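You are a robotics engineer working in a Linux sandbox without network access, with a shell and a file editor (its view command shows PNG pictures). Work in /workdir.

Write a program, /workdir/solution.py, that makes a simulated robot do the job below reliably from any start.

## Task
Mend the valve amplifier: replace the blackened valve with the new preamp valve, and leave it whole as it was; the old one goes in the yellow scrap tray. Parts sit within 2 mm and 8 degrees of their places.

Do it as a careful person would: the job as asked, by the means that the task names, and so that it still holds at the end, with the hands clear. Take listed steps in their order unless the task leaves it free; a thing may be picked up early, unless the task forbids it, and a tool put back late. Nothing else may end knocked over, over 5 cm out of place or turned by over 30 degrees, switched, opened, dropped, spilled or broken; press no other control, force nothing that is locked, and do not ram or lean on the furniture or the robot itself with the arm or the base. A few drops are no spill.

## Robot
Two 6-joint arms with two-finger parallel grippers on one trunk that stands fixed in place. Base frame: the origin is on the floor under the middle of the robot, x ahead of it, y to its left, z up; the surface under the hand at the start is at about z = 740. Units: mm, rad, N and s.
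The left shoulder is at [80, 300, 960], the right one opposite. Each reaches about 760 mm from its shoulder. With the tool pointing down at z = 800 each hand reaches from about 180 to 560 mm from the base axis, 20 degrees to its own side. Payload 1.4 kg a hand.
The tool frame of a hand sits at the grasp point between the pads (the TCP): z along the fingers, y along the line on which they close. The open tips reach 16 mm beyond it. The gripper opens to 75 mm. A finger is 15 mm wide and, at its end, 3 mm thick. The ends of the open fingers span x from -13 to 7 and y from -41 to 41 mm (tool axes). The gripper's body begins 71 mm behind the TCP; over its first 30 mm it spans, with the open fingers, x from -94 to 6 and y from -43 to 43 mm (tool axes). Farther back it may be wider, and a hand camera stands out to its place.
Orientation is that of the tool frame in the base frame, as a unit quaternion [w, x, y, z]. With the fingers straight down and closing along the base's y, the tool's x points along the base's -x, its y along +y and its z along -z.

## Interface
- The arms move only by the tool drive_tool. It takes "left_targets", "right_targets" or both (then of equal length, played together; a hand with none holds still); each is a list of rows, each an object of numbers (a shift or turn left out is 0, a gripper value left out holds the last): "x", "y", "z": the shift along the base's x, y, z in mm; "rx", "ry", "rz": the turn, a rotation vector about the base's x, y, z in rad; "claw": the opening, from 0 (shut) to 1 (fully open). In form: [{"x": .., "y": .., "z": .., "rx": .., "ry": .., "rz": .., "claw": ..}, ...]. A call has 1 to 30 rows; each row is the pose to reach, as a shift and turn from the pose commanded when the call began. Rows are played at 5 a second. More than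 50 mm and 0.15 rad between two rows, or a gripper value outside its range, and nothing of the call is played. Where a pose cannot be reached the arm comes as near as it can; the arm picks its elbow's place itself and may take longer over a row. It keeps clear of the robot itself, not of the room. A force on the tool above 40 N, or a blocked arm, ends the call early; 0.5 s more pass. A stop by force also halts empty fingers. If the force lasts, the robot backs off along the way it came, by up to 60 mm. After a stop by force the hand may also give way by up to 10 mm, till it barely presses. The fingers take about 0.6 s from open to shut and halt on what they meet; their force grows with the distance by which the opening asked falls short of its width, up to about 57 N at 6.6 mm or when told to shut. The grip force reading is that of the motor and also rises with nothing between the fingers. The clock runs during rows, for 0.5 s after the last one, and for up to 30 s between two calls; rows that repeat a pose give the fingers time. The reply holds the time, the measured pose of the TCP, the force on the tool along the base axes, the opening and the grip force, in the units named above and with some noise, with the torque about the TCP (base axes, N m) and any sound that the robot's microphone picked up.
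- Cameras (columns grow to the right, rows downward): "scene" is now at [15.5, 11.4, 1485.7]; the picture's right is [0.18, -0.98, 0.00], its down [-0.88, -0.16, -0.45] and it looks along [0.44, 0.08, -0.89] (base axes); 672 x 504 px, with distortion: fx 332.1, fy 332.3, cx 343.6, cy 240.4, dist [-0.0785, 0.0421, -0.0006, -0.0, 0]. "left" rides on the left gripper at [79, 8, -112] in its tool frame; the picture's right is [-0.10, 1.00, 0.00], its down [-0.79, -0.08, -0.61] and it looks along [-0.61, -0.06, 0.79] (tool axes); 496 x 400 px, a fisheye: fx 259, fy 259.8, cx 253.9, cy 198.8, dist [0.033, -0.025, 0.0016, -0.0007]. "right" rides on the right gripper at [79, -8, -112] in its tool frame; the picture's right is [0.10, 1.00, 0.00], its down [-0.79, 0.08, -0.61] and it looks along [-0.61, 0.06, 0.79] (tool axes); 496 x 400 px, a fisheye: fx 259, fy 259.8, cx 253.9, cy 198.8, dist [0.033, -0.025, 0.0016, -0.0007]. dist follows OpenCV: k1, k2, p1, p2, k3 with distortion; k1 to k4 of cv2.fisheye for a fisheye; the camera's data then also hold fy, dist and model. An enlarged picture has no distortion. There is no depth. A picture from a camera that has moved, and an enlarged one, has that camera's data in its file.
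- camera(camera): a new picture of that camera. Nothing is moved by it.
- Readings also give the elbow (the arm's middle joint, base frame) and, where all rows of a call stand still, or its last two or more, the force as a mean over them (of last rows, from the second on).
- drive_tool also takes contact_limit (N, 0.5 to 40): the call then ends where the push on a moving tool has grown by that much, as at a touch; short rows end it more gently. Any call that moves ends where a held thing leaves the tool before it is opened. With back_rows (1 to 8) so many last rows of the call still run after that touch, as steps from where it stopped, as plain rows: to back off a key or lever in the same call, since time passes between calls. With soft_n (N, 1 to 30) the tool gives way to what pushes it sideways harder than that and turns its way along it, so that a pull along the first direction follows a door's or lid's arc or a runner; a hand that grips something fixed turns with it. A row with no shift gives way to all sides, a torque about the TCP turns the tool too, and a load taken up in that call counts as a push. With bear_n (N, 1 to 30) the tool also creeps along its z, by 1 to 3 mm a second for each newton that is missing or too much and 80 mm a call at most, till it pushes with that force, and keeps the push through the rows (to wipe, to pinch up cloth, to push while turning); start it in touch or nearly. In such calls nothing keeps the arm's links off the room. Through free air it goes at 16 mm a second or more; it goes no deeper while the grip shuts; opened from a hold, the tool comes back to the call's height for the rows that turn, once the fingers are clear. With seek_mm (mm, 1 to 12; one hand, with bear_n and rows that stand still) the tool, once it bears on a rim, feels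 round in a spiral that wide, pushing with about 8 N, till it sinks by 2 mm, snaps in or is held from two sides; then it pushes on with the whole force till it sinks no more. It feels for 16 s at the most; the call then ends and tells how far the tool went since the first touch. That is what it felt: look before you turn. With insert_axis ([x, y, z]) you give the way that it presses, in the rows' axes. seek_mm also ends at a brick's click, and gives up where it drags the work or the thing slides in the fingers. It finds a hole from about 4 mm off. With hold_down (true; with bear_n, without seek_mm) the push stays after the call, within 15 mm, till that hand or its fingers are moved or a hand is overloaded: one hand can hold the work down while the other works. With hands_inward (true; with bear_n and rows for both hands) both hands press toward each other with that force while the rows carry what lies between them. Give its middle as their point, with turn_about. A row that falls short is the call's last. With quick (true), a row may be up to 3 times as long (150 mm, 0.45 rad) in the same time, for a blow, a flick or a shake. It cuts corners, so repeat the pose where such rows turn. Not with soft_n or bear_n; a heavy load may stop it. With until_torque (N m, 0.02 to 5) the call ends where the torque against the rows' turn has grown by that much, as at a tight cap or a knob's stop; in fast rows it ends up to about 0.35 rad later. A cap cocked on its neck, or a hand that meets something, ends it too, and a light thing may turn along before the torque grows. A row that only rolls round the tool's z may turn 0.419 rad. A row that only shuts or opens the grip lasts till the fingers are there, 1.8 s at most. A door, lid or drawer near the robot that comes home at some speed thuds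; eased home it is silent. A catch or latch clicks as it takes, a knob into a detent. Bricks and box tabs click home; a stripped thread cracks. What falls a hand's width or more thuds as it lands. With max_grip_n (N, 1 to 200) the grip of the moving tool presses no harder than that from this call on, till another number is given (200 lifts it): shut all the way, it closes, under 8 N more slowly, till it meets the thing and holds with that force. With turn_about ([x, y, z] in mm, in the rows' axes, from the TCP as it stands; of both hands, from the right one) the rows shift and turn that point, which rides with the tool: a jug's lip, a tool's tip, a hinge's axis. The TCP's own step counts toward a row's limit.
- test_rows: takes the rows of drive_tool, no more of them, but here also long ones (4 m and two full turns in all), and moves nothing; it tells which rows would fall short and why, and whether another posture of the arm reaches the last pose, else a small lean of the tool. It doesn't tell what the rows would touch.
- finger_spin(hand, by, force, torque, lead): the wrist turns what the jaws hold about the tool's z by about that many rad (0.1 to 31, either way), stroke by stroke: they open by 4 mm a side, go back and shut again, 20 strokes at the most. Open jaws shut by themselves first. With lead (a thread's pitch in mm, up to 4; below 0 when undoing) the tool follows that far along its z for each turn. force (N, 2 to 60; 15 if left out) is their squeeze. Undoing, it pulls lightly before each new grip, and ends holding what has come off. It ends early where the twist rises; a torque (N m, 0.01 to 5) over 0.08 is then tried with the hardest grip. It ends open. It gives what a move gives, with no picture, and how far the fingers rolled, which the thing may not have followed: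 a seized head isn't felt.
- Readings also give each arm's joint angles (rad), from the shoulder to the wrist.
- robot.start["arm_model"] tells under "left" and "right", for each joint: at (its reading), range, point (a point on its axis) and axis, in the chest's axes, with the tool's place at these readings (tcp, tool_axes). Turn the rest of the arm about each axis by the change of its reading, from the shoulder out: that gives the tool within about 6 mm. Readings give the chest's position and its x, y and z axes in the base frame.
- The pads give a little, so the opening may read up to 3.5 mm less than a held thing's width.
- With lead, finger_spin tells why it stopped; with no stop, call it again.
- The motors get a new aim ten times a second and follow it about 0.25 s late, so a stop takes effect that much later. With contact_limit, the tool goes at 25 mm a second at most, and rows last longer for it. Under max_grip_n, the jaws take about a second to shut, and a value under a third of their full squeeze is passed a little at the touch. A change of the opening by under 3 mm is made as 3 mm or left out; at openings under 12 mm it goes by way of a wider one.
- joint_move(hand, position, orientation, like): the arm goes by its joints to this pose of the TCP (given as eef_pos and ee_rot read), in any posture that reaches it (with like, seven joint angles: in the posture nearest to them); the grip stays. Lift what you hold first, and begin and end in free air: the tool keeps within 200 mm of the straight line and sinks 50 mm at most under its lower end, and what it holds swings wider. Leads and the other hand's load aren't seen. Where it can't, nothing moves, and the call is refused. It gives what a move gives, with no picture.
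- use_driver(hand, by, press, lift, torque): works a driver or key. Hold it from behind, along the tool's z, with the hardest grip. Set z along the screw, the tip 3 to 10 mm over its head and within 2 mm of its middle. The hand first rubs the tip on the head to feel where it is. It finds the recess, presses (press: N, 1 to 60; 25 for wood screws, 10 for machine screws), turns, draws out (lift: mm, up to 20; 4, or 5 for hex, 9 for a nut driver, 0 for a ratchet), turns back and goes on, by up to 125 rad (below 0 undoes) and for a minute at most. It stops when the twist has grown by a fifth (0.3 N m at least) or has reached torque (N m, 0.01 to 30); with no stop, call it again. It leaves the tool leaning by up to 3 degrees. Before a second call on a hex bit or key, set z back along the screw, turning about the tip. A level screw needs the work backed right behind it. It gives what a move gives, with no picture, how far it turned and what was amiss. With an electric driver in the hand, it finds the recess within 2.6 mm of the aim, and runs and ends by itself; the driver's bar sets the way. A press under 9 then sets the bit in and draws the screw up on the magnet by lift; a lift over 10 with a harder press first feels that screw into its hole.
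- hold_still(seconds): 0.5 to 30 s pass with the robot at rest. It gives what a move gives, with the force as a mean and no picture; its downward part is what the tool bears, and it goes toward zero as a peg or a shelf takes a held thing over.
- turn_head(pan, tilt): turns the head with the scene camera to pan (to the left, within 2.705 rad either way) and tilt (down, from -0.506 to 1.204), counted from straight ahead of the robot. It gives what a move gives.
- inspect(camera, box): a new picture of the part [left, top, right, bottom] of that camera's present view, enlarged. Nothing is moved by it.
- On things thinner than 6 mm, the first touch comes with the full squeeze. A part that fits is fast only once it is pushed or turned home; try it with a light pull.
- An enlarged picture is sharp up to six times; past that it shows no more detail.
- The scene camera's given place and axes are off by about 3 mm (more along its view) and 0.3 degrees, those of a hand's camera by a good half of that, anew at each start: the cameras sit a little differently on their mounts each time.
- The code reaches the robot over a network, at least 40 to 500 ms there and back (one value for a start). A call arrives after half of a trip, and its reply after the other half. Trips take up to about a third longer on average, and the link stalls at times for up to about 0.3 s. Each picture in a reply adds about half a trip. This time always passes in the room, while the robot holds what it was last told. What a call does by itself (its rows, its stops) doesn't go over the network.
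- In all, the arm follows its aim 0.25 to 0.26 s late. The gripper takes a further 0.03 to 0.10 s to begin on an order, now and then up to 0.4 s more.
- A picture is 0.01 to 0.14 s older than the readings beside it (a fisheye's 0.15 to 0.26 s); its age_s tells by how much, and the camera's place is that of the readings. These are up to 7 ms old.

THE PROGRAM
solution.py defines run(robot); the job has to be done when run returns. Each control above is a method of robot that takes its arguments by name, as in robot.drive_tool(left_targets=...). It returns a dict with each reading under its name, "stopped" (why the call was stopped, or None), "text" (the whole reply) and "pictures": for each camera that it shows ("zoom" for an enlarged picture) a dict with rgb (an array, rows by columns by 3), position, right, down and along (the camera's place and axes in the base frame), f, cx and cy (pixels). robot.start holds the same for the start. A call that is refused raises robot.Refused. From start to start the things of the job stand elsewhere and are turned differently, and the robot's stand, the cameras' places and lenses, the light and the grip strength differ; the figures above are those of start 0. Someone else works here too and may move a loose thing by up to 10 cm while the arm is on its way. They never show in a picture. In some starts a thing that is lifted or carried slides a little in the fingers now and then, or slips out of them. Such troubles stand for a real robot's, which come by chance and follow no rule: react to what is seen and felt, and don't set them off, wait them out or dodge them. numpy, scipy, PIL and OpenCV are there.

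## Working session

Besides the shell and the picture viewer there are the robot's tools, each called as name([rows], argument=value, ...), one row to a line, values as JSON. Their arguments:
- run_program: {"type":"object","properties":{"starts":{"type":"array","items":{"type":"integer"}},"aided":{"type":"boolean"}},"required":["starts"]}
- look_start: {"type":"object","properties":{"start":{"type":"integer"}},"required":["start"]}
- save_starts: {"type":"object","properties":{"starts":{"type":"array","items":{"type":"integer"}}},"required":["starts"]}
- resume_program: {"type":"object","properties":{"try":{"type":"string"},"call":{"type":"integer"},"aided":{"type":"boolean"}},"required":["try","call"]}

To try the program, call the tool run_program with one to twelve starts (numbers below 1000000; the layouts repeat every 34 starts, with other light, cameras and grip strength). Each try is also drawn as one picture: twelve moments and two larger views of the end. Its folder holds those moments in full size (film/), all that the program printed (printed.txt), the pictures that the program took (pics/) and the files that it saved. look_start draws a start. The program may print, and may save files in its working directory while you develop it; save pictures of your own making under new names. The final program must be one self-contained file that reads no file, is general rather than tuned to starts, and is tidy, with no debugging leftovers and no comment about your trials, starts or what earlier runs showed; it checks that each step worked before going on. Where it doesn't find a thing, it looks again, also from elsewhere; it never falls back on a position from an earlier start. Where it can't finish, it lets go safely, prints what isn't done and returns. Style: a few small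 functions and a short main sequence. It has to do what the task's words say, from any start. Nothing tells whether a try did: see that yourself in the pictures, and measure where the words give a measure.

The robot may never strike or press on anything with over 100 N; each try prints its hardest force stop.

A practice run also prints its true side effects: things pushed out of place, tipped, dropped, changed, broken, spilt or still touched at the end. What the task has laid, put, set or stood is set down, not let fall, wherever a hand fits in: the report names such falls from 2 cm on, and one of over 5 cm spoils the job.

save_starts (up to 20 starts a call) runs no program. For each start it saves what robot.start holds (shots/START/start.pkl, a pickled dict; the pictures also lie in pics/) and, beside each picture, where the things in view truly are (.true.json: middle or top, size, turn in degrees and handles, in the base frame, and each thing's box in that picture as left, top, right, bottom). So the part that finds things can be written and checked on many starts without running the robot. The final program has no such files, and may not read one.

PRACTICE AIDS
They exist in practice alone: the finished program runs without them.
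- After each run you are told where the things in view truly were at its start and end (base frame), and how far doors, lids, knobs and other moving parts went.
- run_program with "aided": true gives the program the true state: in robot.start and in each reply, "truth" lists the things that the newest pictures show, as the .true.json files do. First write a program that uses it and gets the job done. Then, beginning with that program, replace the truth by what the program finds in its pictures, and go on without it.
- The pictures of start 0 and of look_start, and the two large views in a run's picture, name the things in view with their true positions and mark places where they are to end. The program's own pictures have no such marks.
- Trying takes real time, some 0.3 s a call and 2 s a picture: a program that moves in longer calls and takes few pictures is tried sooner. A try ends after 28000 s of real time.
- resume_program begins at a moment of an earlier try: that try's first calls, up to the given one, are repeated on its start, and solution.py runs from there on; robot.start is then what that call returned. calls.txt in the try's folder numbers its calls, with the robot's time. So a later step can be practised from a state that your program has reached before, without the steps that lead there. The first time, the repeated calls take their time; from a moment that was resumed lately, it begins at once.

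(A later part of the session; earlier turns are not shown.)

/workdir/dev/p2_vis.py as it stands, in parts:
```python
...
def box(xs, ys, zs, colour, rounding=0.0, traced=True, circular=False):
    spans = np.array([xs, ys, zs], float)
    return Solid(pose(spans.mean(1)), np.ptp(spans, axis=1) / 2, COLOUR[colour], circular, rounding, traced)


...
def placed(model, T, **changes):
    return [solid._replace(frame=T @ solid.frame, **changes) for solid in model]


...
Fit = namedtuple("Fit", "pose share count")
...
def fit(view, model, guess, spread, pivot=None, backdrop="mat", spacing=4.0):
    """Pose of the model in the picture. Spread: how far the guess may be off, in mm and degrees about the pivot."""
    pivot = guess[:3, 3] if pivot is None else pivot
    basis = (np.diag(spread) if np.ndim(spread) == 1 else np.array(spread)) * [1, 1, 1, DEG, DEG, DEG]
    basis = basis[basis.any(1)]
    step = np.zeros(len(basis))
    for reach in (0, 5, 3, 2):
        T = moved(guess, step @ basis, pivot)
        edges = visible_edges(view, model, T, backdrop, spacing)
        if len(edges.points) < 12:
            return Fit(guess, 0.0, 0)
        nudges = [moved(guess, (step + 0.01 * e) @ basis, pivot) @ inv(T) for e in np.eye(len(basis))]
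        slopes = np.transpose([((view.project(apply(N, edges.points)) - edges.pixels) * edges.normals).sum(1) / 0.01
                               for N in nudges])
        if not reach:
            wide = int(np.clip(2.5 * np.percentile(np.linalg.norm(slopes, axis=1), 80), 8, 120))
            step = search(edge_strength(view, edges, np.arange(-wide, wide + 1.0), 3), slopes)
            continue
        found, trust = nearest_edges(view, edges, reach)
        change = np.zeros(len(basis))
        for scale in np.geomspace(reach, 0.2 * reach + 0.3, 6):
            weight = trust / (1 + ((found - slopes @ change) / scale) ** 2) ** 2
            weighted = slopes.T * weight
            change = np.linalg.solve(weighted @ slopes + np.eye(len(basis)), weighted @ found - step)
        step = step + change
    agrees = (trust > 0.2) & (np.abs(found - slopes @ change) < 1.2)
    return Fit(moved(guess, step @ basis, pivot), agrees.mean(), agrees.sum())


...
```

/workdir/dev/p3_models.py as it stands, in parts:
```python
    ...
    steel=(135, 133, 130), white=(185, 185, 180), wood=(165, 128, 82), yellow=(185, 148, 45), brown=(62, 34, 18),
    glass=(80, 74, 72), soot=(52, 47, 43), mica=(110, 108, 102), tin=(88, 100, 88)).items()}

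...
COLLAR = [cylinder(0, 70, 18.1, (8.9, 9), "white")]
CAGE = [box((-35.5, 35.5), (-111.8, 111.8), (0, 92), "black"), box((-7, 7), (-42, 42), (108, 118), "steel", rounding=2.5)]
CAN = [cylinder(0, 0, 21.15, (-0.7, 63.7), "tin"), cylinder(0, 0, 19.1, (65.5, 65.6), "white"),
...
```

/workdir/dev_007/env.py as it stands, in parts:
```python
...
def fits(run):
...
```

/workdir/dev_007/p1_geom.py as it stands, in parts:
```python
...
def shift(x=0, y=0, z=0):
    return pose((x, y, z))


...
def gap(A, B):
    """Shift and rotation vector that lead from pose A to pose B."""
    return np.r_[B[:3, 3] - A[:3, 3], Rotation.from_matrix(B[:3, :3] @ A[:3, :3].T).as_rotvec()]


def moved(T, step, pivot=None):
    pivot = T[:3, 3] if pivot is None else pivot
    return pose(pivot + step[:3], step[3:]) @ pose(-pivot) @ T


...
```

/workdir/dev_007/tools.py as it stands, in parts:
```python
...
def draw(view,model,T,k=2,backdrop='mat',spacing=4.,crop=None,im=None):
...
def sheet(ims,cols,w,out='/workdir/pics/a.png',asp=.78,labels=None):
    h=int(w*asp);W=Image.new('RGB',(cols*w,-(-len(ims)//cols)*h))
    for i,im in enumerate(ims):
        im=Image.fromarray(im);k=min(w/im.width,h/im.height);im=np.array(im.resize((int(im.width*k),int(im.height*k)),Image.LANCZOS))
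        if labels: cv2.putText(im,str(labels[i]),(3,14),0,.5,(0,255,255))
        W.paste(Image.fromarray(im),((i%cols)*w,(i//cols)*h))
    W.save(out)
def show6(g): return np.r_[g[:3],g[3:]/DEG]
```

```bash
cd /workdir && cat dev/p5_job.py dev/pz_debug.py dev/py_drop.py dev/env.py
```

```text
# ---------------------------------------------------------------- looking

Part = namedtuple("Part", "name model grip width opening squeeze")
CAGE_PART = Part("cage", CAGE, grip(114, -90, 45), 14, 50, 200)
CAN_PART = Part("shield can", CAN, grip(36, -5, 22), 41, 60, 30)
OLD_VALVE = Part("blackened valve", SOOTY_VALVE, grip(45, 18, 55), 28, 44, 30)
NEW_VALVE = Part("new valve", VALVE, grip(41, -10, 22), 28, 56, 35)


class Bench:
    """What is known of the things on the table."""

    def __init__(self, robot):
        self.robot, self.left, self.right = robot, Arm(robot, "left"), Arm(robot, "right")
        self.amp = self.wide = self.cage = self.can = None
        self.on_amp = CAGE

    def scene(self):
        self.wide = View(self.robot.camera(camera="scene")["pictures"]["scene"])
        return self.wide

    def close_up(self, at, size):
        return enlarged(self.robot, "scene", self.wide, at, size)

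    def on_table(self, x, y):
        return self.amp @ shift(x, y, -DECK_HEIGHT)

    def level(self, height):
        return self.amp[2, 3] + height

    def hand_view(self, arm, must=False):
        view = arm.look()
        if not arm.anchor(view, CHASSIS + self.on_amp, self.amp) and must:
            raise Trouble(f"the {arm.side} hand's camera does not make out the amplifier")
        return view


def sure(found, name, least=0.6):
    if found.share < least:
        raise Trouble(f"the {name} is not to be seen where it was looked for")
    return found.pose


def see(bench, arm, name, model, T):
    """Pose of a loose thing before the hand."""
    view = bench.hand_view(arm)
    spread = np.hypot(arm.doubt, (4, 4, 0, 0, 0, 3))
    return sure(fit(view, model + arm.in_the_way(T), T, spread, arm.tool[:3, 3], spacing=3), name)


def see_load(bench, arm):
    """Measure anew how the held part sits in the fingers, over the amplifier."""
    T, model, spacing = arm.load, arm.part.model, 4
    if arm.part is CAGE_PART:
        view = bench.close_up(apply(T, (0, 0, 40)), 340)
        model, backdrop = model + placed(CHASSIS, inv(T) @ bench.amp, traced=False), "mat"
    else:
        view, backdrop, spacing = bench.hand_view(arm, must=True), "red", 1.5
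        T = arm.load
        if arm.part is NEW_VALVE:
            view = arm.look(apply(T, (0, 0, 25)), 100)
    model = model + placed(gripper(arm.width), inv(arm.held))
    found = fit(view, model, T, (3, 3, 3, 2.5, 2.5, 3), arm.tool[:3, 3], backdrop, spacing)
    arm.held = inv(arm.tool) @ sure(found, arm.part.name, 0.5)


# ---------------------------------------------------------------- handling

def park(arm):
    side = 1 if arm.side == "left" else -1
    target = shift(270, side * 420) @ grip(950, 0, 22)
    if np.linalg.norm(gap(arm.tool, target)[:3]) > 30:
        arm.travel(target, 950)


def take(bench, arm, part, T, height, look):
    """Grip the part at pose T; `look` gives that pose anew as the hand comes nearer."""
    arm.travel(shift(z=60) @ T @ part.grip, height, part.opening)
    for above, within in ((25, 3), (0, 1.5)):
        T = look(T)
        arm.settle(shift(z=above) @ T @ part.grip, within)
    arm.set_opening(0, max_grip_n=part.squeeze)
    if abs(arm.width - part.width) > 3.5:
        arm.set_opening(part.opening)
        raise Trouble(f"the fingers did not close on the {part.name}")
    T = look(T)
    arm.part, arm.held = part, inv(arm.tool) @ T


def take_off(bench, arm, part, T, height, rise):
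    take(bench, arm, part, T, height, lambda T: bench.hand_view(arm, must=True) and T)
    lift(arm, rise)


def lift(arm, rise):
    start = arm.tool
    for z in (8, 16, 30, rise):
        arm.move(shift(z=z) @ start, 4 if z <= 30 else 10)


def lower(arm, goal):
    """Let the held part down toward its goal pose in short steps until it bears; gives the height that is left."""
    free = 12
    for _ in range(40):
        before = arm.load[2, 3]
        step = 0.4 * gap(arm.tool, goal @ inv(arm.held))
        step[2] = -3
        arm.drive(step, 2)
        if arm.push > free + 5 or arm.load[2, 3] < goal[2, 3] - 8:
            break
        if before - arm.load[2, 3] > 2.2:
            free = min(12, arm.push + 1)
    return arm.load[2, 3] - goal[2, 3]


def press(arm):
    """Push the held part down until it is heard to snap home."""
    for _ in range(12):
        if arm.snapped or arm.push > 34:
            break
        arm.drive(np.r_[0, 0, -2.5, 0, 0, 0], 2, rest=2)
    return arm.snapped


def seat(bench, arm, goal, above, snaps):
    """Bring the held part down into its place; where it catches, lift it a little, look and aim anew."""
    for tries in range(10):
        aim = goal @ spin(Z, 137 * tries) @ shift(0.25 * tries) @ spin(Z, -137 * tries + 0.5 * tries * (-1) ** tries)
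        see_load(bench, arm)
        arm.settle(shift(z=above) @ aim @ inv(arm.held), 1.3)
        arm.snapped = False
        left = lower(arm, aim)
        if left < 4 and (not snaps or press(arm)):
            return
        above = max(left, 0) + 8
        arm.settle(shift(z=above) @ aim @ inv(arm.held), 3, 4)
    raise Trouble(f"the {arm.part.name} does not go home")


def let_go(arm, rise=70):
    if arm.push > 6:
        arm.drive(np.r_[0, 0, arm.push / 2.5, 0, 0, 0], 3)
    opening, arm.part = arm.part.opening, None
    arm.set_opening(opening)
    arm.move(shift(z=rise) @ arm.tool, 10)


def set_down(arm, spot):
    arm.move(shift(z=45) @ spot @ inv(arm.held), 15)
    arm.settle(shift(z=18) @ spot @ inv(arm.held), 4)
    if lower(arm, spot) > 14:
        raise Trouble(f"something is under the {arm.part.name}")
    let_go(arm)


# ---------------------------------------------------------------- the job

def find_amplifier(bench):
    park(bench.left), park(bench.right)
    eye = bench.robot.start["pictures"]["scene"]["position"]
    bench.robot.turn_head(pan=0.05, tilt=float(np.arctan2(eye[2] - 780, 430 - eye[0])))
    found = find(bench.scene(), CHASSIS + CAGE, shift(430, 30, 802), (170, 250), range(-30, 31, 6))
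    view = bench.close_up(apply(sure(found, "amplifier"), (20, 0, 20)), 380)
    bench.amp = sure(fit(view, CHASSIS + CAGE, found.pose, (3, 3, 3, 0, 0, 1)), "amplifier")


def cage_off(bench):
    left = bench.left
    if not left.part:
        left.travel(shift(y=120, z=90) @ bench.amp @ CAGE_PART.grip, bench.level(170))
        bench.hand_view(left, must=True)
        take_off(bench, left, CAGE_PART, bench.amp, bench.level(160), 100)
    bench.on_amp = DECK + placed(CAN, SOCKET)
    left.move(bench.amp @ shift(-135, -60, 100) @ inv(left.held), 15)
    bench.cage = bench.on_table(-135, -170)
    set_down(left, bench.cage)


def can_off(bench):
    left = bench.left
    if not left.part:
        take_off(bench, left, CAN_PART, bench.amp @ SOCKET, bench.level(130), 75)
    bench.on_amp = DECK + placed(SOOTY_VALVE, SOCKET)
    bench.can = bench.on_table(-115, 110) @ spin(Z, -70)
    left.travel(shift(z=100) @ bench.can @ inv(left.held), bench.level(120))
    bench.hand_view(left)
    set_down(left, bench.can)


def scrap_old_valve(bench):
    right = bench.right
    park(bench.left), park(right)
    tray = sure(find(bench.scene(), TRAY, bench.on_table(60, -270), (180, 180), range(-90, 90, 10)), "tray")
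    if not right.part:
        right.travel(bench.amp @ shift(-20, -20) @ grip(140, 18, 35), bench.level(140))
        bench.hand_view(right, must=True)
        take_off(bench, right, OLD_VALVE, bench.amp @ SOCKET, bench.level(130), 100)
    bench.on_amp = DECK + COLLAR
    right.move(shift(*tray[:3, 3]) @ grip(200, 10, 25))
    right.move(shift(*tray[:3, 3]) @ grip(120, 10, 15))
    tray = see(bench, right, "tray", TRAY, tray)
    T = shift(*tray[:3, 3]) @ spin(Z, 10)
    right.settle(T @ grip(62, 0, 15), 4)
    right.set_opening(0, max_grip_n=8)
    for x, z in ((0, 52), (8, 44), (15, 35), (19, 27)):
        right.move(T @ shift(x) @ grip(z, 0, 15), 4)
    right.look()
    let_go(right, 100)
    park(right)


def fit_new_valve(bench):
    left, goal = bench.left, bench.amp @ SOCKET
    if not left.part:
        park(left)
        stand = sure(find(bench.scene(), STAND, bench.on_table(50, 260), (180, 180), range(-45, 45, 10)), "valve stand")
        model = VALVE + placed(STAND, inv(IN_STAND))
        take(bench, left, NEW_VALVE, stand @ IN_STAND, bench.level(125), lambda T: see(bench, left, "new valve", model, T))
        lift(left, 50)
    left.travel(shift(z=35) @ goal @ inv(left.held), bench.level(100))
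    see_load(bench, left)
    left.settle(shift(z=24) @ goal @ inv(left.held), 2)
    seat(bench, left, goal, 20, snaps=True)
    bench.on_amp = DECK + placed(SOOTY_VALVE, SOCKET)
    let_go(left)


def can_on(bench):
    left, goal = bench.left, bench.amp @ SOCKET
    if not left.part:
        park(left)
        can = sure(find(bench.scene(), CAN, bench.can, (130, 130), spread=(5, 5, 0, 0, 0, 0)), "shield can")
        take(bench, left, CAN_PART, can, bench.level(125), lambda T: see(bench, left, "shield can", CAN, T))
        lift(left, 50)
    left.travel(shift(z=78) @ goal @ inv(left.held), bench.level(125))
    see_load(bench, left)
    left.settle(shift(z=68) @ goal @ inv(left.held), 2)
    seat(bench, left, goal, 66, snaps=True)
    bench.on_amp = DECK + placed(CAN, SOCKET)
    let_go(left)


def cage_on(bench):
    left = bench.left
    if not left.part:
        park(left)
        cage = sure(find(bench.scene(), CAGE, bench.cage, (130, 130), range(-40, 41, 8)), "cage")
        take(bench, left, CAGE_PART, cage, bench.level(160), lambda T: see(bench, left, "cage", CAGE, T))
        lift(left, 60)
        left.move(bench.amp @ shift(-135, -60, 105) @ inv(left.held), 15)
    left.move(bench.amp @ shift(z=105) @ inv(left.held), 15)
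    for above in (92, 40):
        see_load(bench, left)
        left.settle(shift(z=above) @ bench.amp @ inv(left.held), 2.5)
    seat(bench, left, bench.amp, 20, snaps=False)
    let_go(left)
    park(left)
    view = bench.close_up(apply(bench.amp, (20, 0, 20)), 380)
    fit(view, CAGE + placed(CHASSIS, np.eye(4), traced=False), bench.amp, (3, 3, 3, 1, 1, 1))


STEPS = [find_amplifier, cage_off, can_off, scrap_old_valve, fit_new_valve, can_on, cage_on]


def attempt(bench, step):
    for _ in range(3):
        try:
            step(bench)
            return True
        except Trouble as trouble:
            print("TROUBLE", trouble)
            if "slipped" in str(trouble):
                for arm in (bench.left, bench.right):
                    arm.look(); arm.rise(960); park(arm)
                bench.scene()
                bench.close_up(apply(bench.amp, (-30, 0, 0)), 760)
                print(bench.robot.test_rows(left_targets=[dict(x=100., y=0, z=-150., ry=0.9), dict(x=-100., y=0, z=-150., ry=0.), dict(x=500., y=0, z=0, ry=0.)]))
                return False
            for arm in (bench.left, bench.right):
                arm.rise(950)
    return False


def run(robot):
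    bench = Bench(robot)
    for step in STEPS:
        if not attempt(bench, step):
            break


# ---- development logging
import pickle, sys, time
np.set_printoptions(precision=1, suppress=True, linewidth=200)
STD = ("t:", "left_", "right_", "chest", "head pan", "left joints allow", "right joints allow")
NCALL = [0]
REL = {}
def s6(g): return np.r_[g[:3], g[3:] / DEG]
def p6(T): return np.r_[T[:3, 3], Rotation.from_matrix(T[:3, :3]).as_rotvec() / DEG]
def where():
    f = sys._getframe(2); names = []
    while f and f.f_code.co_name != "run" and len(names) < 6:
        names.append(f.f_code.co_name); f = f.f_back
    return "<".join(n for n in names if n not in ("<genexpr>", "<lambda>", "f", "attempt", "hand_view", "drive2"))
_drive = Arm.drive
def drive(self, step, count=1, rest=1, opening=None, **o):
    before = self.read
    try: _drive(self, step, count, rest, opening, **o)
    finally:
        r = self.reply
        extra = [l for l in r["text"].split("\n") if not l.startswith(STD + ("stops so far",))]
        print(f"#{NCALL[0]} {r['t']} {self.side[0]} {where()} tool", self.tool[:3, 3], "cmd", s6(step), "short", s6(step - gap(before, self.read)), "F", np.array(r[self.side + "_force"]), "w", self.width, r[self.side + "_grip_force"], *extra, *(["STOPPED", r["stopped"]] if r["stopped"] else []))
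Arm.drive = drive
_fit = fit
NF = [0]
def fit(view, model, guess, spread, pivot=None, backdrop="mat", spacing=4.0):
    r = _fit(view, model, guess, spread, pivot, backdrop, spacing)
    NF[0] += 1
    print(f"   fit{NF[0]} {where()} pose", p6(r.pose), "d", s6(gap(guess, r.pose)), f"share {r.share:.2f} n {r.count}")
    if not hasattr(view, "tag"):
        view.tag = NF[0]
        cv2.imwrite(f"view{view.tag}.png", np.clip(view.rgb[..., ::-1] * 0.75, 0, 255).astype(np.uint8))
    d = {k: v for k, v in view.__dict__.items() if k not in ("rgb",)}
    with open("fits.pkl", "ab") as f:
        pickle.dump((NF[0], where(), d, [tuple(s) for s in model], guess, spread, pivot, backdrop, spacing, tuple(r)), f)
    return r
class Counting:
    def __init__(s, robot): s.r = robot; s.start = robot.start; s.Refused = robot.Refused
    def __getattr__(s, k):
        f = getattr(s.r, k)
        def g(**kw):
            NCALL[0] += 1
            r = f(**kw)
            if "truth" in r and r.get("pictures"):
                now = {t['name']: f"{t['name'].replace('valve','').split()[0]} {[int(v) for v in t['centre']]} {t['yaw']+90:.0f} {t['tilt']}" for t in r["truth"] if "centre" in t}
                new = [v for n, v in now.items() if SEEN.get(n) != v]; SEEN.update(now)
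                if new: print("      truth", "; ".join(new))
            if k != "drive_tool" and "heard" in r["text"]: print("      HEARD", [l for l in r["text"].split("\n") if "heard" in l])
            return r
        return g
SEEN = {}
import base64, zlib, copy
def dump(bench):
    def strip(o):
        d = {k: v for k, v in o.__dict__.items() if k not in ("robot", "reply", "left", "right")}
        if d.get("wide") is not None:
            d["wide"] = copy.copy(d["wide"]); d["wide"].rgb = None
        return d
    def enc(v):
        if isinstance(v, Solid): return ("Solid", tuple(v))
        if isinstance(v, Part): return ("Part", v.name)
        if isinstance(v, View): return ("View", v.__dict__)
        if isinstance(v, list): return [enc(x) for x in v]
        if isinstance(v, dict): return {k: enc(x) for k, x in v.items()}
        return v
    return base64.b64encode(zlib.compress(pickle.dumps([enc(strip(o)) for o in (bench, bench.left, bench.right)]))).decode()
def undump(robot, text):
    def dec(v):
        if isinstance(v, tuple) and len(v) == 2 and isinstance(v[0], str):
            if v[0] == "Solid": return Solid(*v[1])
            if v[0] == "Part": return next(p for p in globals().values() if isinstance(p, Part) and p.name == v[1])
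            if v[0] == "View":
                w = View.__new__(View); w.__dict__.update(v[1]); return w
        if isinstance(v, list): return [dec(x) for x in v]
        if isinstance(v, dict): return {k: dec(x) for k, x in v.items()}
        return v
    objs = [Bench.__new__(Bench), Arm.__new__(Arm), Arm.__new__(Arm)]
    for o, d in zip(objs, pickle.loads(zlib.decompress(base64.b64decode(text)))):
        o.__dict__.update(dec(d)); o.robot = robot
    objs[0].left, objs[0].right = objs[1:]
    return objs[0]
RESUME = None
def logged(step):
    def f(bench):
        print("=====", step.__name__, "after call", NCALL[0])
        with open("states.txt", "a") as o: o.write(f"{step.__name__} {NCALL[0]} {dump(bench)}\n")
        return step(bench)
    f.__name__ = step.__name__; f.__doc__ = step.__doc__
    return f
STEPS = [logged(s) for s in STEPS]
_run = run
def run(robot):
    global STEPS, Bench
    robot = Counting(robot)
    if RESUME:
        NCALL[0] = RESUME[1]
        bench = undump(robot, RESUME[2]); Bench = lambda robot: bench
        STEPS = STEPS[[s.__name__ for s in STEPS].index(RESUME[0]):]
        if "EXPERIMENT" in globals(): return EXPERIMENT(bench)
    _run(robot)
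    print(' ' * 3000)
# ---- practice only: let a part fall on its way, to rehearse the recovery
DROP_CHOICES = [("shield can", 1), ("shield can", 2), ("blackened valve", 1), ("new valve", 1), ("new valve", 1)]
DROP = {}
_drive2 = Arm.drive
def drive2(self, step, count=1, rest=1, opening=None, **o):
    if not DROP:
        rng = np.random.default_rng(int(self.robot.start["pictures"]["scene"]["rgb"][::7, ::7].astype(int).sum()) + DROP_SEED)
        name, nth = DROP_CHOICES[rng.integers(len(DROP_CHOICES))]
        span = {"shield can": 330, "blackened valve": 600, "new valve": 300, "cage": 430}[name]
        DROP.update(name=name, nth=nth, at=rng.uniform(40, span), way=0, was=False, done=False)
        print("DROP PLAN", DROP)
    mine = bool(self.part and self.part.name == DROP["name"])
    if mine and not DROP["was"]: DROP["nth"] -= 1; DROP["way"] = 0
    DROP["was"] = mine
    length = np.linalg.norm(step[:3])
    if mine and DROP["nth"] == 0 and not DROP["done"]:
        if DROP["way"] + length > DROP["at"]:
            DROP["done"] = True
            share = (DROP["at"] - DROP["way"]) / length
            _drive2(self, step * share, max(1, int(np.ceil(count * share))), 1)
            print("DROPPING", DROP["name"], "at", self.load[:3, 3])
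            rows = [dict(claw=min(1, (self.width + 14) / 75))] * 4
            r = self.robot.drive_tool(**{self.side + "_targets": rows}); print([l for l in r["text"].split("\n") if "heard" in l])
            rows = [dict(claw=0.0, z=0.0)] * 3
            self.robot.drive_tool(**{self.side + "_targets": rows})
            return _drive2(self, step * 0, 1, 1)
        DROP["way"] += length
    return _drive2(self, step, count, rest, opening, **o)
Arm.drive = drive2
DROP_SEED = 0
for f in ('p1_geom','p2_vis','p3_models','tools','bundle'): exec(open(f'/workdir/dev/{f}.py').read())
def fits(run):
    out={}
    with open(f'/workdir/runs/{run}/fits.pkl','rb') as f:
        while True:
            try: n,w,d,model,guess,spread,pivot,backdrop,spacing,r=pickle.load(f)
            except EOFError: return out
            v=View.__new__(View);v.__dict__.update(d)
            v.rgb=cv2.imread(f'/workdir/runs/{run}/view{v.tag}.png')[...,::-1].astype(np.float32)/.75
            out[n]=dict(where=w,view=v,model=[Solid(*s) for s in model],guess=guess,spread=spread,pivot=pivot,backdrop=backdrop,spacing=spacing,fit=Fit(*r))
```

```bash
cd /workdir && cat dev/tools.py dev/show.py dev/kin.py dev/mont.py dev/scan.py; ls runs | tr '\n' ' '; nproc; cat start0/pics/000_scene.json | head -40; ls start0/pics; ls shots
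```

```text
import json,pickle,sys,os,glob
from PIL import Image
np.set_printoptions(precision=2,suppress=True,linewidth=170)
def load(path):
    if not path.startswith('/'): path='/workdir/runs/'+path
    d=json.load(open(path.replace('.png','.json')));d['rgb']=np.array(Image.open(path).convert('RGB'));return d
def draw(view,model,T,k=2,backdrop='mat',spacing=4.,crop=None,im=None):
    if im is None: im=cv2.resize((255*np.clip(view.rgb/255,0,1)**.75).astype(np.uint8),None,fx=k,fy=k,interpolation=cv2.INTER_CUBIC)
    e=visible_edges(view,model,T,backdrop,spacing)
    if len(e.points):
        f,w=nearest_edges(view,e,2)
        for p,a,b in zip(e.pixels,f,w):
            cv2.circle(im,tuple(np.rint(((p+.5)*k-.5)*16).astype(int)),int(8*k+4),(0,255,0) if b>.2 and abs(a)<1.2 else (255,255,0) if b>.2 else (255,0,255),-1,cv2.LINE_AA,4)
    if crop:
        lo=np.maximum(e.pixels.min(0)-crop,0)*k;hi=(e.pixels.max(0)+crop)*k;im=im[int(lo[1]):int(hi[1]),int(lo[0]):int(hi[0])]
    return im
def sheet(ims,cols,w,out='/workdir/pics/a.png',asp=.78,labels=None):
    h=int(w*asp);W=Image.new('RGB',(cols*w,-(-len(ims)//cols)*h))
    for i,im in enumerate(ims):
        im=Image.fromarray(im);k=min(w/im.width,h/im.height);im=np.array(im.resize((int(im.width*k),int(im.height*k)),Image.LANCZOS))
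        if labels: cv2.putText(im,str(labels[i]),(3,14),0,.5,(0,255,255))
        W.paste(Image.fromarray(im),((i%cols)*w,(i//cols)*h))
    W.save(out)
def show6(g): return np.r_[g[:3],g[3:]/DEG]
exec(open('/workdir/dev/env.py').read())
# show.py run cols w n...
run=[d for d in os.listdir('/workdir/runs') if d.startswith(sys.argv[1])][0];F=fits(run);ns=[int(a) for a in sys.argv[4:]]
crop=int(os.environ.get('CROP',0)) or None
sheet([draw(F[n]['view'],F[n]['model'],F[n]['fit'].pose,2,F[n]['backdrop'],F[n]['spacing'],crop) for n in ns],int(sys.argv[2]),int(sys.argv[3]),labels=ns)
import numpy as np, pickle
from scipy.spatial.transform import Rotation as Rot
def rot(v): return Rot.from_rotvec(v).as_matrix()
def rotvec(R): return Rot.from_matrix(R).as_rotvec()
class Kin:
    def __init__(s,start,hand):
        m=start['arm_model'][hand]; c=np.array(start['chest position'])
        k=[0,1,3,4,5,6]
        s.at=np.array(m['at'])[k]; s.rng=np.array(m['range'])[k]; s.pt=np.array(m['point'])[k]+c; s.ax=np.array(m['axis'])[k]
        s.ax/=np.linalg.norm(s.ax,axis=1)[:,None]
        s.p=np.array(m['tcp'])+c; s.R=Rot.from_matrix(np.array(m['tool_axes']).T).as_matrix()
    def fk(s,q):
        R=np.eye(3);t=np.zeros(3);A=[];P=[]
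        for i in range(6):
            a=R@s.ax[i];p=R@s.pt[i]+t;A.append(a);P.append(p)
            Q=rot(a*(q[i]-s.at[i]));R=Q@R;t=Q@(t-p)+p
        p=R@s.p+t;A=np.array(A);P=np.array(P)
        return p,R@s.R,np.vstack([np.cross(A,p-P).T,A.T]),P
    def ik(s,p,R,q=None):
        q=s.at.copy() if q is None else q.copy()
        for i in range(100):
            pp,RR,J,_=s.fk(q);e=np.r_[p-pp,200*rotvec(R@RR.T)];J[3:]*=200
            if np.linalg.norm(e)<.05:break
            d=np.linalg.solve(J.T@J+30*np.eye(6),J.T@e);d*=min(1,.3/abs(d).max())
            q=np.clip(q+d,s.rng[:,0],s.rng[:,1])
        return q,np.linalg.norm(e)
DOWN=np.diag([-1.,1,-1])
def pose(yaw,lean=0):
    # lean>0: fingers point toward heading 'yaw'
    return rot([0,0,np.radians(yaw)])@rot([0,-np.radians(lean),0])@DOWN
if __name__=='__main__':
    st=pickle.load(open('shots/0/start.pkl','rb'));L=Kin(st,'left');Rr=Kin(st,'right')
    np.set_printoptions(precision=2,suppress=True,linewidth=150)
    def ok(K,p,R):
        q,e=K.ik(np.array(p,float),R)
        m=min((q-K.rng[:,0]).min(),(K.rng[:,1]-q).min())
        return f'{m:.2f}' if e<.5 else ' -- '
    amps=[(377,-20),(377,130),(427,-20),(427,80),(477,30),(477,80),(477,-20),(477,130)]
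    print(amps)
    for name,K,yaw in(('L',L,-90),('R',Rr,90),('L',L,90),('R',Rr,-90)):
      for lean in(-30,0,15,30,45,60):
        print('cage',name,yaw,lean,[ok(K,(x,y,912),pose(yaw,lean))+'/'+ok(K,(x,y,1005),pose(yaw,lean)) for x,y in amps])
    for name,K,yaws in(('L',L,(0,-30)),('R',Rr,(30,45,60))):
     for yaw in yaws:
      for lean in(0,15,30,45,60):
        print('can',name,yaw,lean,[ok(K,(x,y+70,845),pose(yaw,lean))+'/'+ok(K,(x,y+70,925),pose(yaw,lean)) for x,y in amps])
import sys,glob,os
from PIL import Image,ImageDraw
# mont.py out cols w files...
out,cols,w=sys.argv[1],int(sys.argv[2]),int(sys.argv[3]);fs=sys.argv[4:]
h=int(w*.78);rows=-(-len(fs)//cols)
W=Image.new('RGB',(cols*w,rows*h))
for i,f in enumerate(fs):
    im=Image.open(f).convert('RGB');k=min(w/im.width,h/im.height);im=im.resize((int(im.width*k),int(im.height*k)),Image.LANCZOS)
    if os.environ.get('G'): im=im.point(lambda v:255*(v/255)**float(os.environ['G']))
    ImageDraw.Draw(im).text((2,2),os.path.basename(f),fill=(255,255,0))
    W.paste(im,((i%cols)*w,(i//cols)*h))
W.save(out)
import re,sys,glob
for f in sorted(glob.glob(f'/workdir/runs/{sys.argv[1]}*/printed.txt'),key=lambda f:int(re.search(r'start(\d+)',f)[1])):
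    print('---',f.split('/')[-2]); last={}
    for l in open(f):
        m=re.match(r'#(\d+) ([\d.]+) (\w) (\S+) .* w ([\d.]+) ([\d.]+)',l)
        if m:
            w,g=float(m[5]),float(m[6]); a=m[3]
            if g>15 and a in last and last[a][1]>15 and abs(w-last[a][0])>.45: print('  width',m[1],m[4],last[a][0],'->',w)
            last[a]=(w,g)
        m=re.match(r'\s+fit(\d+) (see_load\S*) pose .* d \[(.*)\] share ([\d.]+)',l)
        if m:
            d=[float(x) for x in m[3].split()]
            if max(map(abs,d[:3]))>3.5 or max(map(abs,d[3:]))>3 or float(m[4])<.65: print('  ',m[1],m[2],d,m[4])
001_start0 003_start0 004_start0 005_start0 006_start0 007_start0 008_start0 009_start0 010_start0 011_start0 012_start0 013_start1 013_start2 013_start4 013_start6 014_start0 014_start1 014_start10 014_start11 014_start12 014_start13 014_start3 014_start4 014_start5 014_start7 014_start8 014_start9 015_start12 015_start14 015_start15 015_start16 015_start17 015_start18 015_start19 015_start2 015_start34 015_start35 015_start36 015_start6 016_start0 016_start1 016_start10 016_start11 016_start13 016_start14 016_start16 016_start17 016_start4 016_start5 016_start7 016_start8 2
{"position": [15.5, 11.4, 1485.7], "right": [0.1826, -0.9832, 0.0], "down": [-0.8792, -0.1633, -0.4475], "along": [0.44, 0.0817, -0.8943], "f": 332.1, "cx": 343.6, "cy": 240.4, "fy": 332.3, "dist": [-0.0785, 0.0421, -0.0006, -0.0, 0], "model": "radial", "age_s": 0.034}000_left.json
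000_left.png
000_right.json
000_right.png
000_scene.json
000_scene.png
0
1
10
11
12
13
14
15
16
17
18
19
2
3
4
5
6
7
8
9
```

View /workdir/start0/pics/000_scene.png

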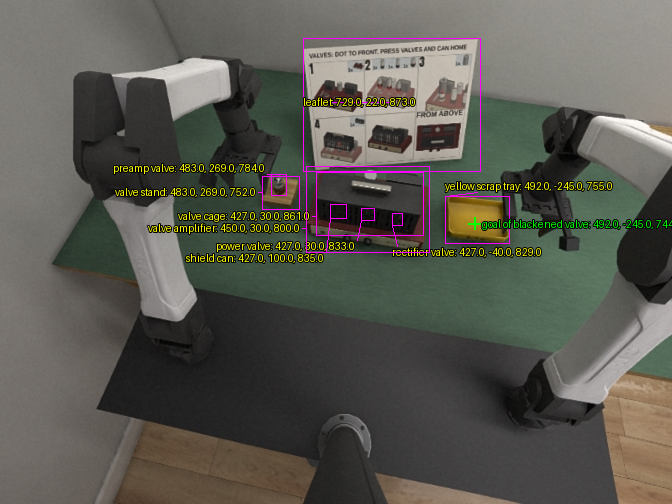

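```bash
cd /workdir && for r in 013_start2 013_start6 015_start12 015_start19 016_start8 015_start2; do echo $r; ls runs/$r/pics | tail -n 8 | tr '\n' ' '; echo; done; ls runs/016_start8; cat runs/016_start8/*.txt | grep -i -m5 "cage" | cut -c1-300
```

```text
013_start2
024_left.json 024_left.png 030_left.json 030_left.png 033_right.json 033_right.png 034_scene.json 034_scene.png 
013_start6
020_left.json 020_left.png 029_left.json 029_left.png 032_right.json 032_right.png 033_scene.json 033_scene.png 
015_start12
034_left.json 034_left.png 038_right.json 038_right.png 039_scene.json 039_scene.png 040_zoom.json 040_zoom.png 
015_start19
061_left.json 061_left.png 064_right.json 064_right.png 065_scene.json 065_scene.png 066_zoom.json 066_zoom.png 
016_start8
031_left.json 031_left.png 035_right.json 035_right.png 036_scene.json 036_scene.png 037_zoom.json 037_zoom.png 
015_start2
066_left.json 066_left.png 070_right.json 070_right.png 071_scene.json 071_scene.png 072_zoom.json 072_zoom.png 
calls.txt
film
film.png
fits.pkl
pics
printed.txt
solution.py
states.txt
view1.png
view4.png
view5.png
view6.png
view7.png
view8.png
      truth cage [377, 30, 861] 0 0; preamp [425, 276, 784] -6 0; power [377, 30, 833] 0 0; rectifier [377, -40, 829] 0 0; shield [377, 100, 835] 0 0; stand [425, 276, 752] -6 0; yellow [442, -253, 755] -3 0
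===== cage_off after call 7
#8 14.7 l move<rise<travel<cage_off tool [269.8 421.6 971.3] cmd [ 0.   0.  19.8  0.   0.   0. ] short [-1.8 -2.3  1.1 -0.5  0.8  0. ] F [ 0.1 -1.6 -2.7] w 75.1 0.1
#9 19.1 l move<travel<cage_off tool [ 379.8  151.5 1005.7] cmd [ 109.3 -269.5   35.1  -18.3  -17.6  -89.3] short [-0.7  0.6  0.7 -0.7 -0.6  0.1] F [-2.8  0.3 -2.3] w 75.1 0.1
   fit5 anchor<cage_off pose [373.7  31.8 801.3   0.4  -0.8  -2.7] d [-5.5 -0.3 -1.1  0.4 -0.8 -2.7] share 0.80 n 203
```

```bash
cd /workdir && G=0.7 python3 dev/mont.py pics/a.png 3 640 runs/015_start12/pics/040_zoom.png runs/015_start19/pics/066_zoom.png runs/016_start8/pics/037_zoom.png runs/015_start2/pics/072_zoom.png runs/013_start2/pics/034_scene.png runs/016_start8/pics/036_scene.png; for r in 013_start2 013_start6 015_start12 015_start19 016_start8 015_start2; do echo $r; grep truth runs/$r/printed.txt | tail -n 2 | cut -c1-200; done
```

```text
013_start2
      truth cage [478, 30, 861] 0 0
      truth cage [490, 14, 865] 2 8
013_start6
      truth amplifier [400, -20, 800] 0 0; leaflet [648, -113, 873] -8 0
      truth cage [250, -88, 799] -5 0
015_start12
      truth cage [247, -96, 799] -1 0
      truth blackened [377, 100, 824] 0 0
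015_start19
      truth cage [291, -10, 799] 6 0
      truth blackened [427, 150, 824] 0 0
016_start8
      truth blackened [377, 100, 824] 0 0
{'stopped': None, 'text': "left hand would fall short: row 2, 3 (row 2: the arm would meet the robot's body; short by 21.0 mm and 0.087 rad; no clear posture reaches the last pose from here)", 'left h
015_start2
      truth shield [363, 141, 875] -72 0
      truth shield [387, 95, 760] -86 90
```

View /workdir/pics/a.png

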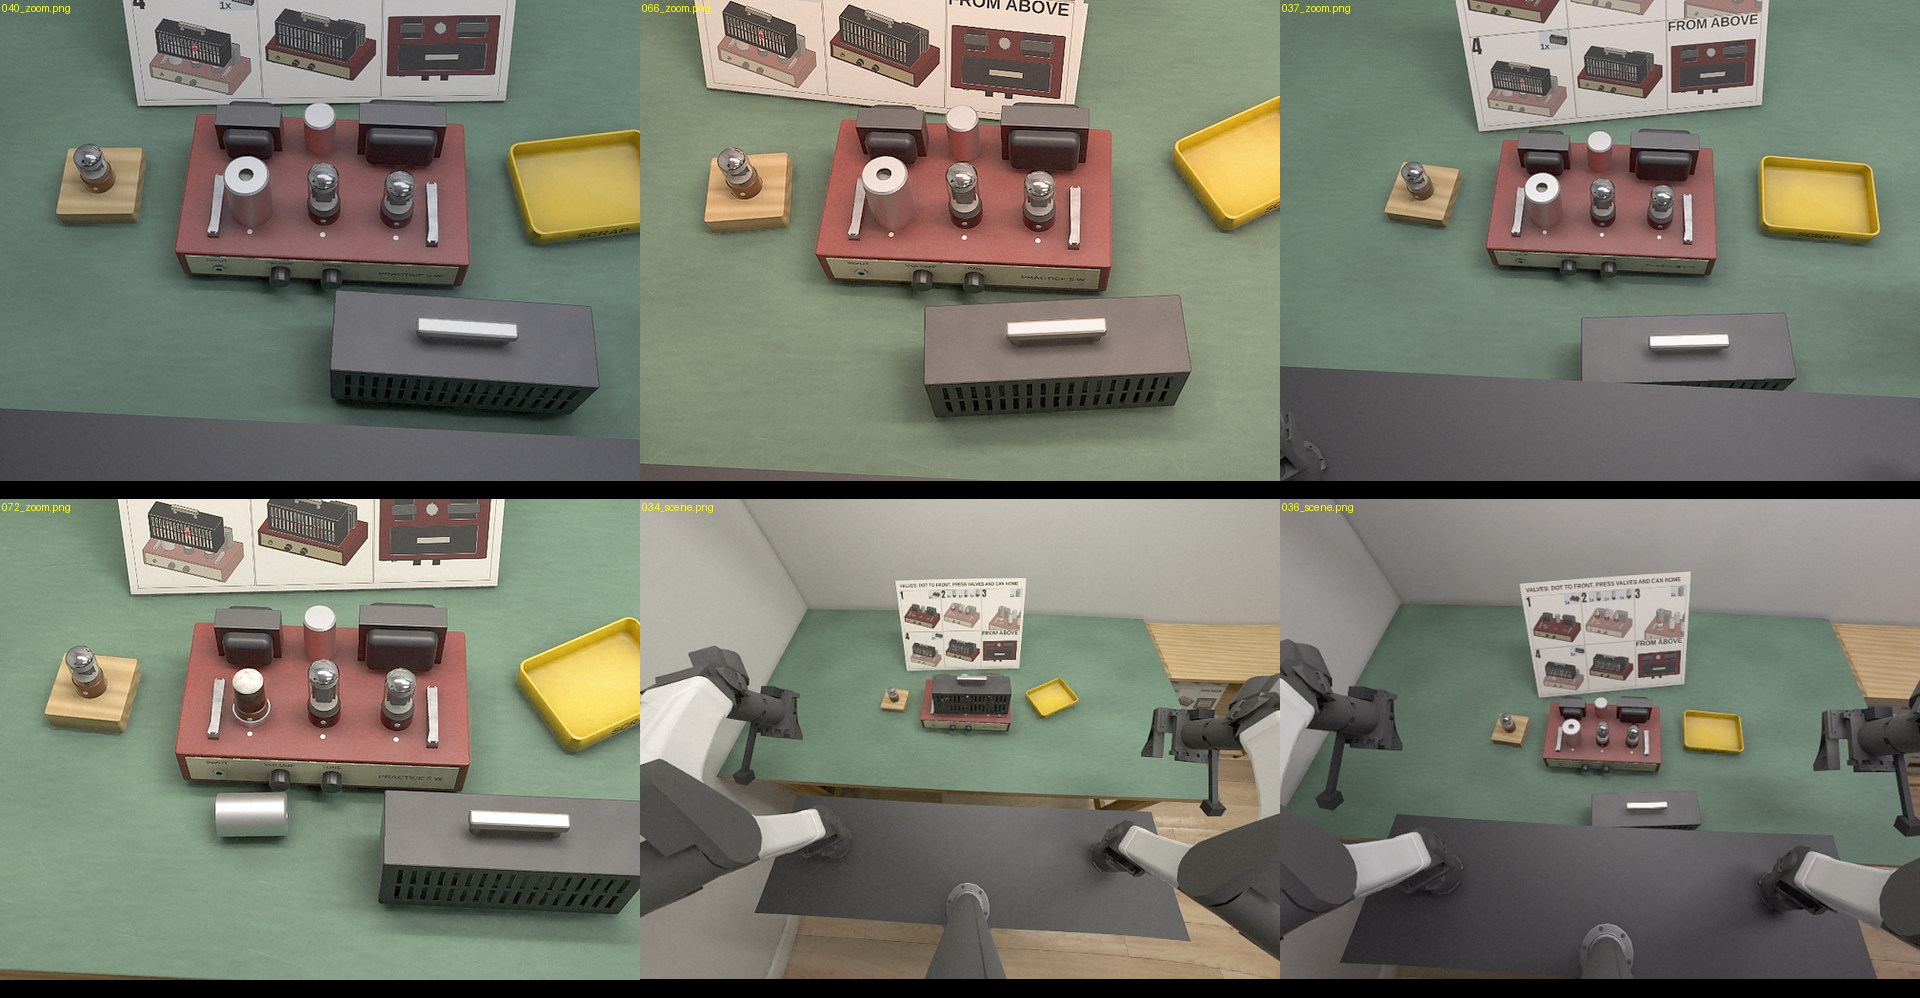

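```bash
cd /workdir && cp -r dev dev_016 && python3 - <<'E'
import re
p='dev/p2_vis.py';s=open(p).read()
s=s.replace("""    return Fit(moved(guess, step @ basis, pivot), agrees.mean(), agrees.sum())
""","""    held, whole = (normals.T @ normals for normals in (edges.normals[agrees], edges.normals))
    share = np.linalg.eigvals(np.linalg.solve(whole + np.eye(2), held)).real.min()
    return Fit(moved(guess, step @ basis, pivot), share, agrees.sum())
""")
open(p,'w').write(s)
p='dev/p3_models.py';s=open(p).read()
s=s.replace("tin=(88, 100, 88))","tin=(88, 100, 88), roof=(95, 90, 90))")
s=s.replace('''CAGE = [box((-35.5, 35.5), (-111.8, 111.8), (0, 92), "black"), box((-7, 7), (-42, 42), (108, 118), "steel", rounding=2.5)]''',
'''CAGE = [*(box((-35.5, 35.5), (-111.8, 111.8), zs, colour, traced=traced)
          for zs, colour, traced in (((0, 78), "black", True), ((78, 91.9), "black", False), ((91.9, 92), "roof", True))),
        box((-7, 7), (-42, 42), (108, 118), "white", rounding=2.5)]''')
open(p,'w').write(s)
E
cat > dev/t3.py <<'E'
exec(open('/workdir/dev/env.py').read())
import time,collections
def swap(model):
    out=[]
    for s in model:
        if np.allclose(s.half,(35.5,111.8,46)): out+=placed(CAGE,s.frame@shift(z=-46),**({} if s.traced else dict(traced=False)))
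        elif np.allclose(s.half,(7,42,5)): pass
        else: out.append(s)
    return out
def hascage(m): return any(np.allclose(s.half,(35.5,111.8,46)) and s.traced for s in m)
res=collections.defaultdict(list)
for run in sys.argv[1:]:
    for n,f in fits(run).items():
        if not hascage(f['model']) or 'find<' in f['where']: continue
        t=time.time()
        a=fit(f['view'],f['model'],f['guess'],f['spread'],f['pivot'],f['backdrop'],f['spacing'])
        b=fit(f['view'],swap(f['model']),f['guess'],f['spread'],f['pivot'],f['backdrop'],f['spacing'])
        res[f['where']].append((run[-7:],n,f['fit'].share,a.share,a.count,b.share,b.count,show6(gap(a.pose,b.pose)),time.time()-t))
for w,l in res.items():
    print(w)
    for r in l: print('  %s %d old %.2f/%.2f %d new %.2f %d'%r[:7],np.round(r[7],1),'%.1fs'%r[8])
E
python3 dev/t3.py 014_start0 014_start9 014_start5 015_start15
```

```text
find_amplifier
  _start0 4 old 0.90/0.85 532 new 0.77 539 [ 0.1 -0.  -0.4  0.   0.  -0. ] 0.2s
  _start9 4 old 0.89/0.85 528 new 0.89 585 [ 0.1 -0.1 -0.4  0.   0.   0. ] 0.2s
  _start5 4 old 0.92/0.90 519 new 0.95 589 [ 0.1 -0.1 -0.3  0.   0.   0. ] 0.2s
  start15 4 old 0.87/0.85 499 new 0.79 568 [ 0.2  0.  -0.9  0.   0.   0. ] 0.2s
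anchor<cage_off
  _start0 5 old 0.89/0.77 210 new 0.77 199 [ 0.3  0.7 -0.3 -0.3 -0.1 -0.1] 0.1s
  _start9 5 old 0.76/0.72 182 new 0.64 179 [ 0.4 -0.5 -1.  -0.3 -0.2 -0. ] 0.1s
  _start5 5 old 0.73/0.70 183 new 0.69 198 [ 0.7 -0.1 -1.  -0.4 -0.2 -0.2] 0.1s
  start15 5 old 0.85/0.79 199 new 0.71 184 [ 0.3 -0.  -0.6 -0.2 -0.2 -0.1] 0.1s
anchor<take<take_off<cage_off
  _start0 6 old 0.75/0.68 124 new 0.65 122 [ 0.1  0.   0.   0.1  0.1 -0.2] 0.1s
  _start0 7 old 0.84/0.76 158 new 0.87 170 [ 0.1  0.  -0.2  0.  -0.1 -0.1] 0.1s
  _start0 8 old 0.75/0.61 129 new 0.68 122 [ 0.   0.3 -0.1 -0.  -0.1 -0.1] 0.1s
  _start9 6 old 0.78/0.72 132 new 0.72 132 [ 0.5 -0.4 -0.5  0.  -0.2 -0.1] 0.1s
  _start9 7 old 0.76/0.70 142 new 0.78 155 [ 0.1 -0.1 -0.3  0.1 -0.1 -0.1] 0.1s
  _start9 8 old 0.79/0.66 140 new 0.72 138 [ 0.   0.  -0.2  0.1 -0.1 -0. ] 0.1s
  _start5 6 old 0.75/0.65 112 new 0.64 111 [ 0.5 -0.2 -0.4 -0.  -0.2 -0.1] 0.1s
  _start5 7 old 0.77/0.71 146 new 0.78 156 [ 0.2 -0.2 -0.3  0.  -0.1 -0.1] 0.1s
  _start5 8 old 0.75/0.62 132 new 0.68 128 [ 0.1  0.  -0.2  0.  -0.1 -0. ] 0.1s
  start15 6 old 0.72/0.67 121 new 0.60 113 [ 0.1 -0.6 -0.3 -0.  -0.  -0.2] 0.1s
  start15 7 old 0.84/0.76 158 new 0.87 171 [ 0.1 -0.1 -0.2 -0.  -0.1 -0.1] 0.1s
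  start15 8 old 0.79/0.65 143 new 0.75 145 [ 0.1  0.  -0.2  0.1 -0.1 -0.1] 0.1s
see<take<cage_on
  _start0 50 old 0.92/0.89 182 new 0.90 189 [ 0.  -1.3 -0.9 -0.1 -0.2  0. ] 0.1s
  _start0 52 old 0.90/0.85 178 new 0.89 183 [ 0.  -0.6 -0.3  0.  -0.1 -0.1] 0.1s
  _start0 54 old 0.91/0.87 160 new 0.19 93 [-0.4 -1.4  0.1 -0.4  0.2 -0.3] 0.1s
  _start9 50 old 0.97/0.96 199 new 0.94 195 [-0.2 -1.4 -1.  -0.2  0.1  0. ] 0.1s
  _start9 52 old 0.68/0.48 135 new 0.46 130 [-0.1  0.3 -0.5 -0.1  0.1 -0. ] 0.1s
  _start9 54 old 0.66/0.64 125 new 0.44 93 [-12.7  -5.6  13.5  -0.4   3.5  -0.1] 0.1s
  _start5 57 old 0.86/0.82 160 new 0.83 160 [-0.2 -2.  -1.3 -0.2  0.2 -0. ] 0.1s
  _start5 59 old 0.93/0.91 183 new 0.91 184 [ 0.1 -1.  -0.5 -0.  -0.1 -0.1] 0.1s
  _start5 61 old 0.89/0.84 165 new 0.17 85 [ -0.9 -10.1   1.2  -3.7  -0.1  -2.4] 0.1s
  start15 50 old 0.86/0.82 166 new 0.81 165 [-0.2 -2.2 -1.2 -0.3 -0.1  0. ] 0.1s
  start15 52 old 0.75/0.63 144 new 0.79 169 [  4.8 -15.9  -5.9  -0.5  -2.2  -0. ] 0.1s
  start15 54 old 0.81/0.75 135 new 0.76 141 [-7.8 -2.6  5.1  0.3  4.2  0. ] 0.1s
see_load<cage_on
  _start0 55 old 0.74/0.61 124 new 0.60 141 [ 0.3 -0.1 -0.2 -0.1 -0.3 -0. ] 0.1s
  _start0 56 old 0.80/0.68 142 new 0.69 164 [ 0.3 -0.  -0.3 -0.  -0.3  0. ] 0.1s
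  _start9 55 old 0.39/0.20 68 new 0.19 94 [-2.3  0.7  3.1  0.1  1.   0.1] 0.1s
  _start9 56 old 0.38/0.18 65 new 0.16 90 [-0.6  0.1  0.3  0.3  1.   0.2] 0.1s
  _start9 57 old 0.40/0.17 67 new 0.16 93 [-1.2  0.4  2.1 -0.2 -0.1 -0. ] 0.1s
  _start5 62 old 0.72/0.53 124 new 0.72 168 [ 0.4 -0.  -0.5 -0.  -0.2  0. ] 0.1s
  _start5 63 old 0.80/0.69 138 new 0.71 168 [ 0.4  0.  -0.5 -0.  -0.3  0.1] 0.1s
  start15 55 old 0.40/0.08 69 new 0.07 101 [-0.4  0.   0.9 -0.  -0.4 -0. ] 0.1s
  start15 56 old 0.43/0.12 75 new 0.10 102 [ 0.6  0.  -1.2  0.1 -0.   0.1] 0.1s
  start15 57 old 0.42/0.11 73 new 0.09 99 [ 0.8  0.1 -1.6  0.1  0.2  0.1] 0.1s
see_load<seat<cage_on
  _start0 57 old 0.86/0.78 151 new 0.84 193 [ 0.5  0.1 -0.6  0.2 -0.3  0.1] 0.1s
  _start5 64 old 0.83/0.72 139 new 0.78 182 [ 0.5  0.1 -0.7  0.  -0.3  0.1] 0.1s
cage_on
  _start0 58 old 0.82/0.74 188 new 0.92 261 [ 0.  -0.3  0.1 -0.3 -0.2 -0.1] 0.1s
  _start5 65 old 0.89/0.84 201 new 0.92 260 [ 0.3 -0.4 -0.5 -0.3 -0.1 -0.1] 0.1s
```

```bash
cd /workdir && cat > dev/t4.py <<'E'
exec(open('/workdir/dev/t3.py').read().split('res=')[0])
ims=[];lab=[]
for a in sys.argv[3:]:
    run,*ns=a.split(':');F=fits(run)
    for n in map(int,ns):
        f=F[n];m=swap(f['model'])
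        b=fit(f['view'],m,f['guess'],f['spread'],f['pivot'],f['backdrop'],f['spacing'])
        ims.append(draw(f['view'],m,b.pose,2,f['backdrop'],f['spacing']));lab.append(f'{run} {n} {b.share:.2f}')
sheet(ims,int(sys.argv[1]),int(sys.argv[2]),labels=lab)
E
python3 dev/t4.py 3 640 014_start0:50:54:55 014_start9:52:54 015_start15:54
```

```text
(no output)
```

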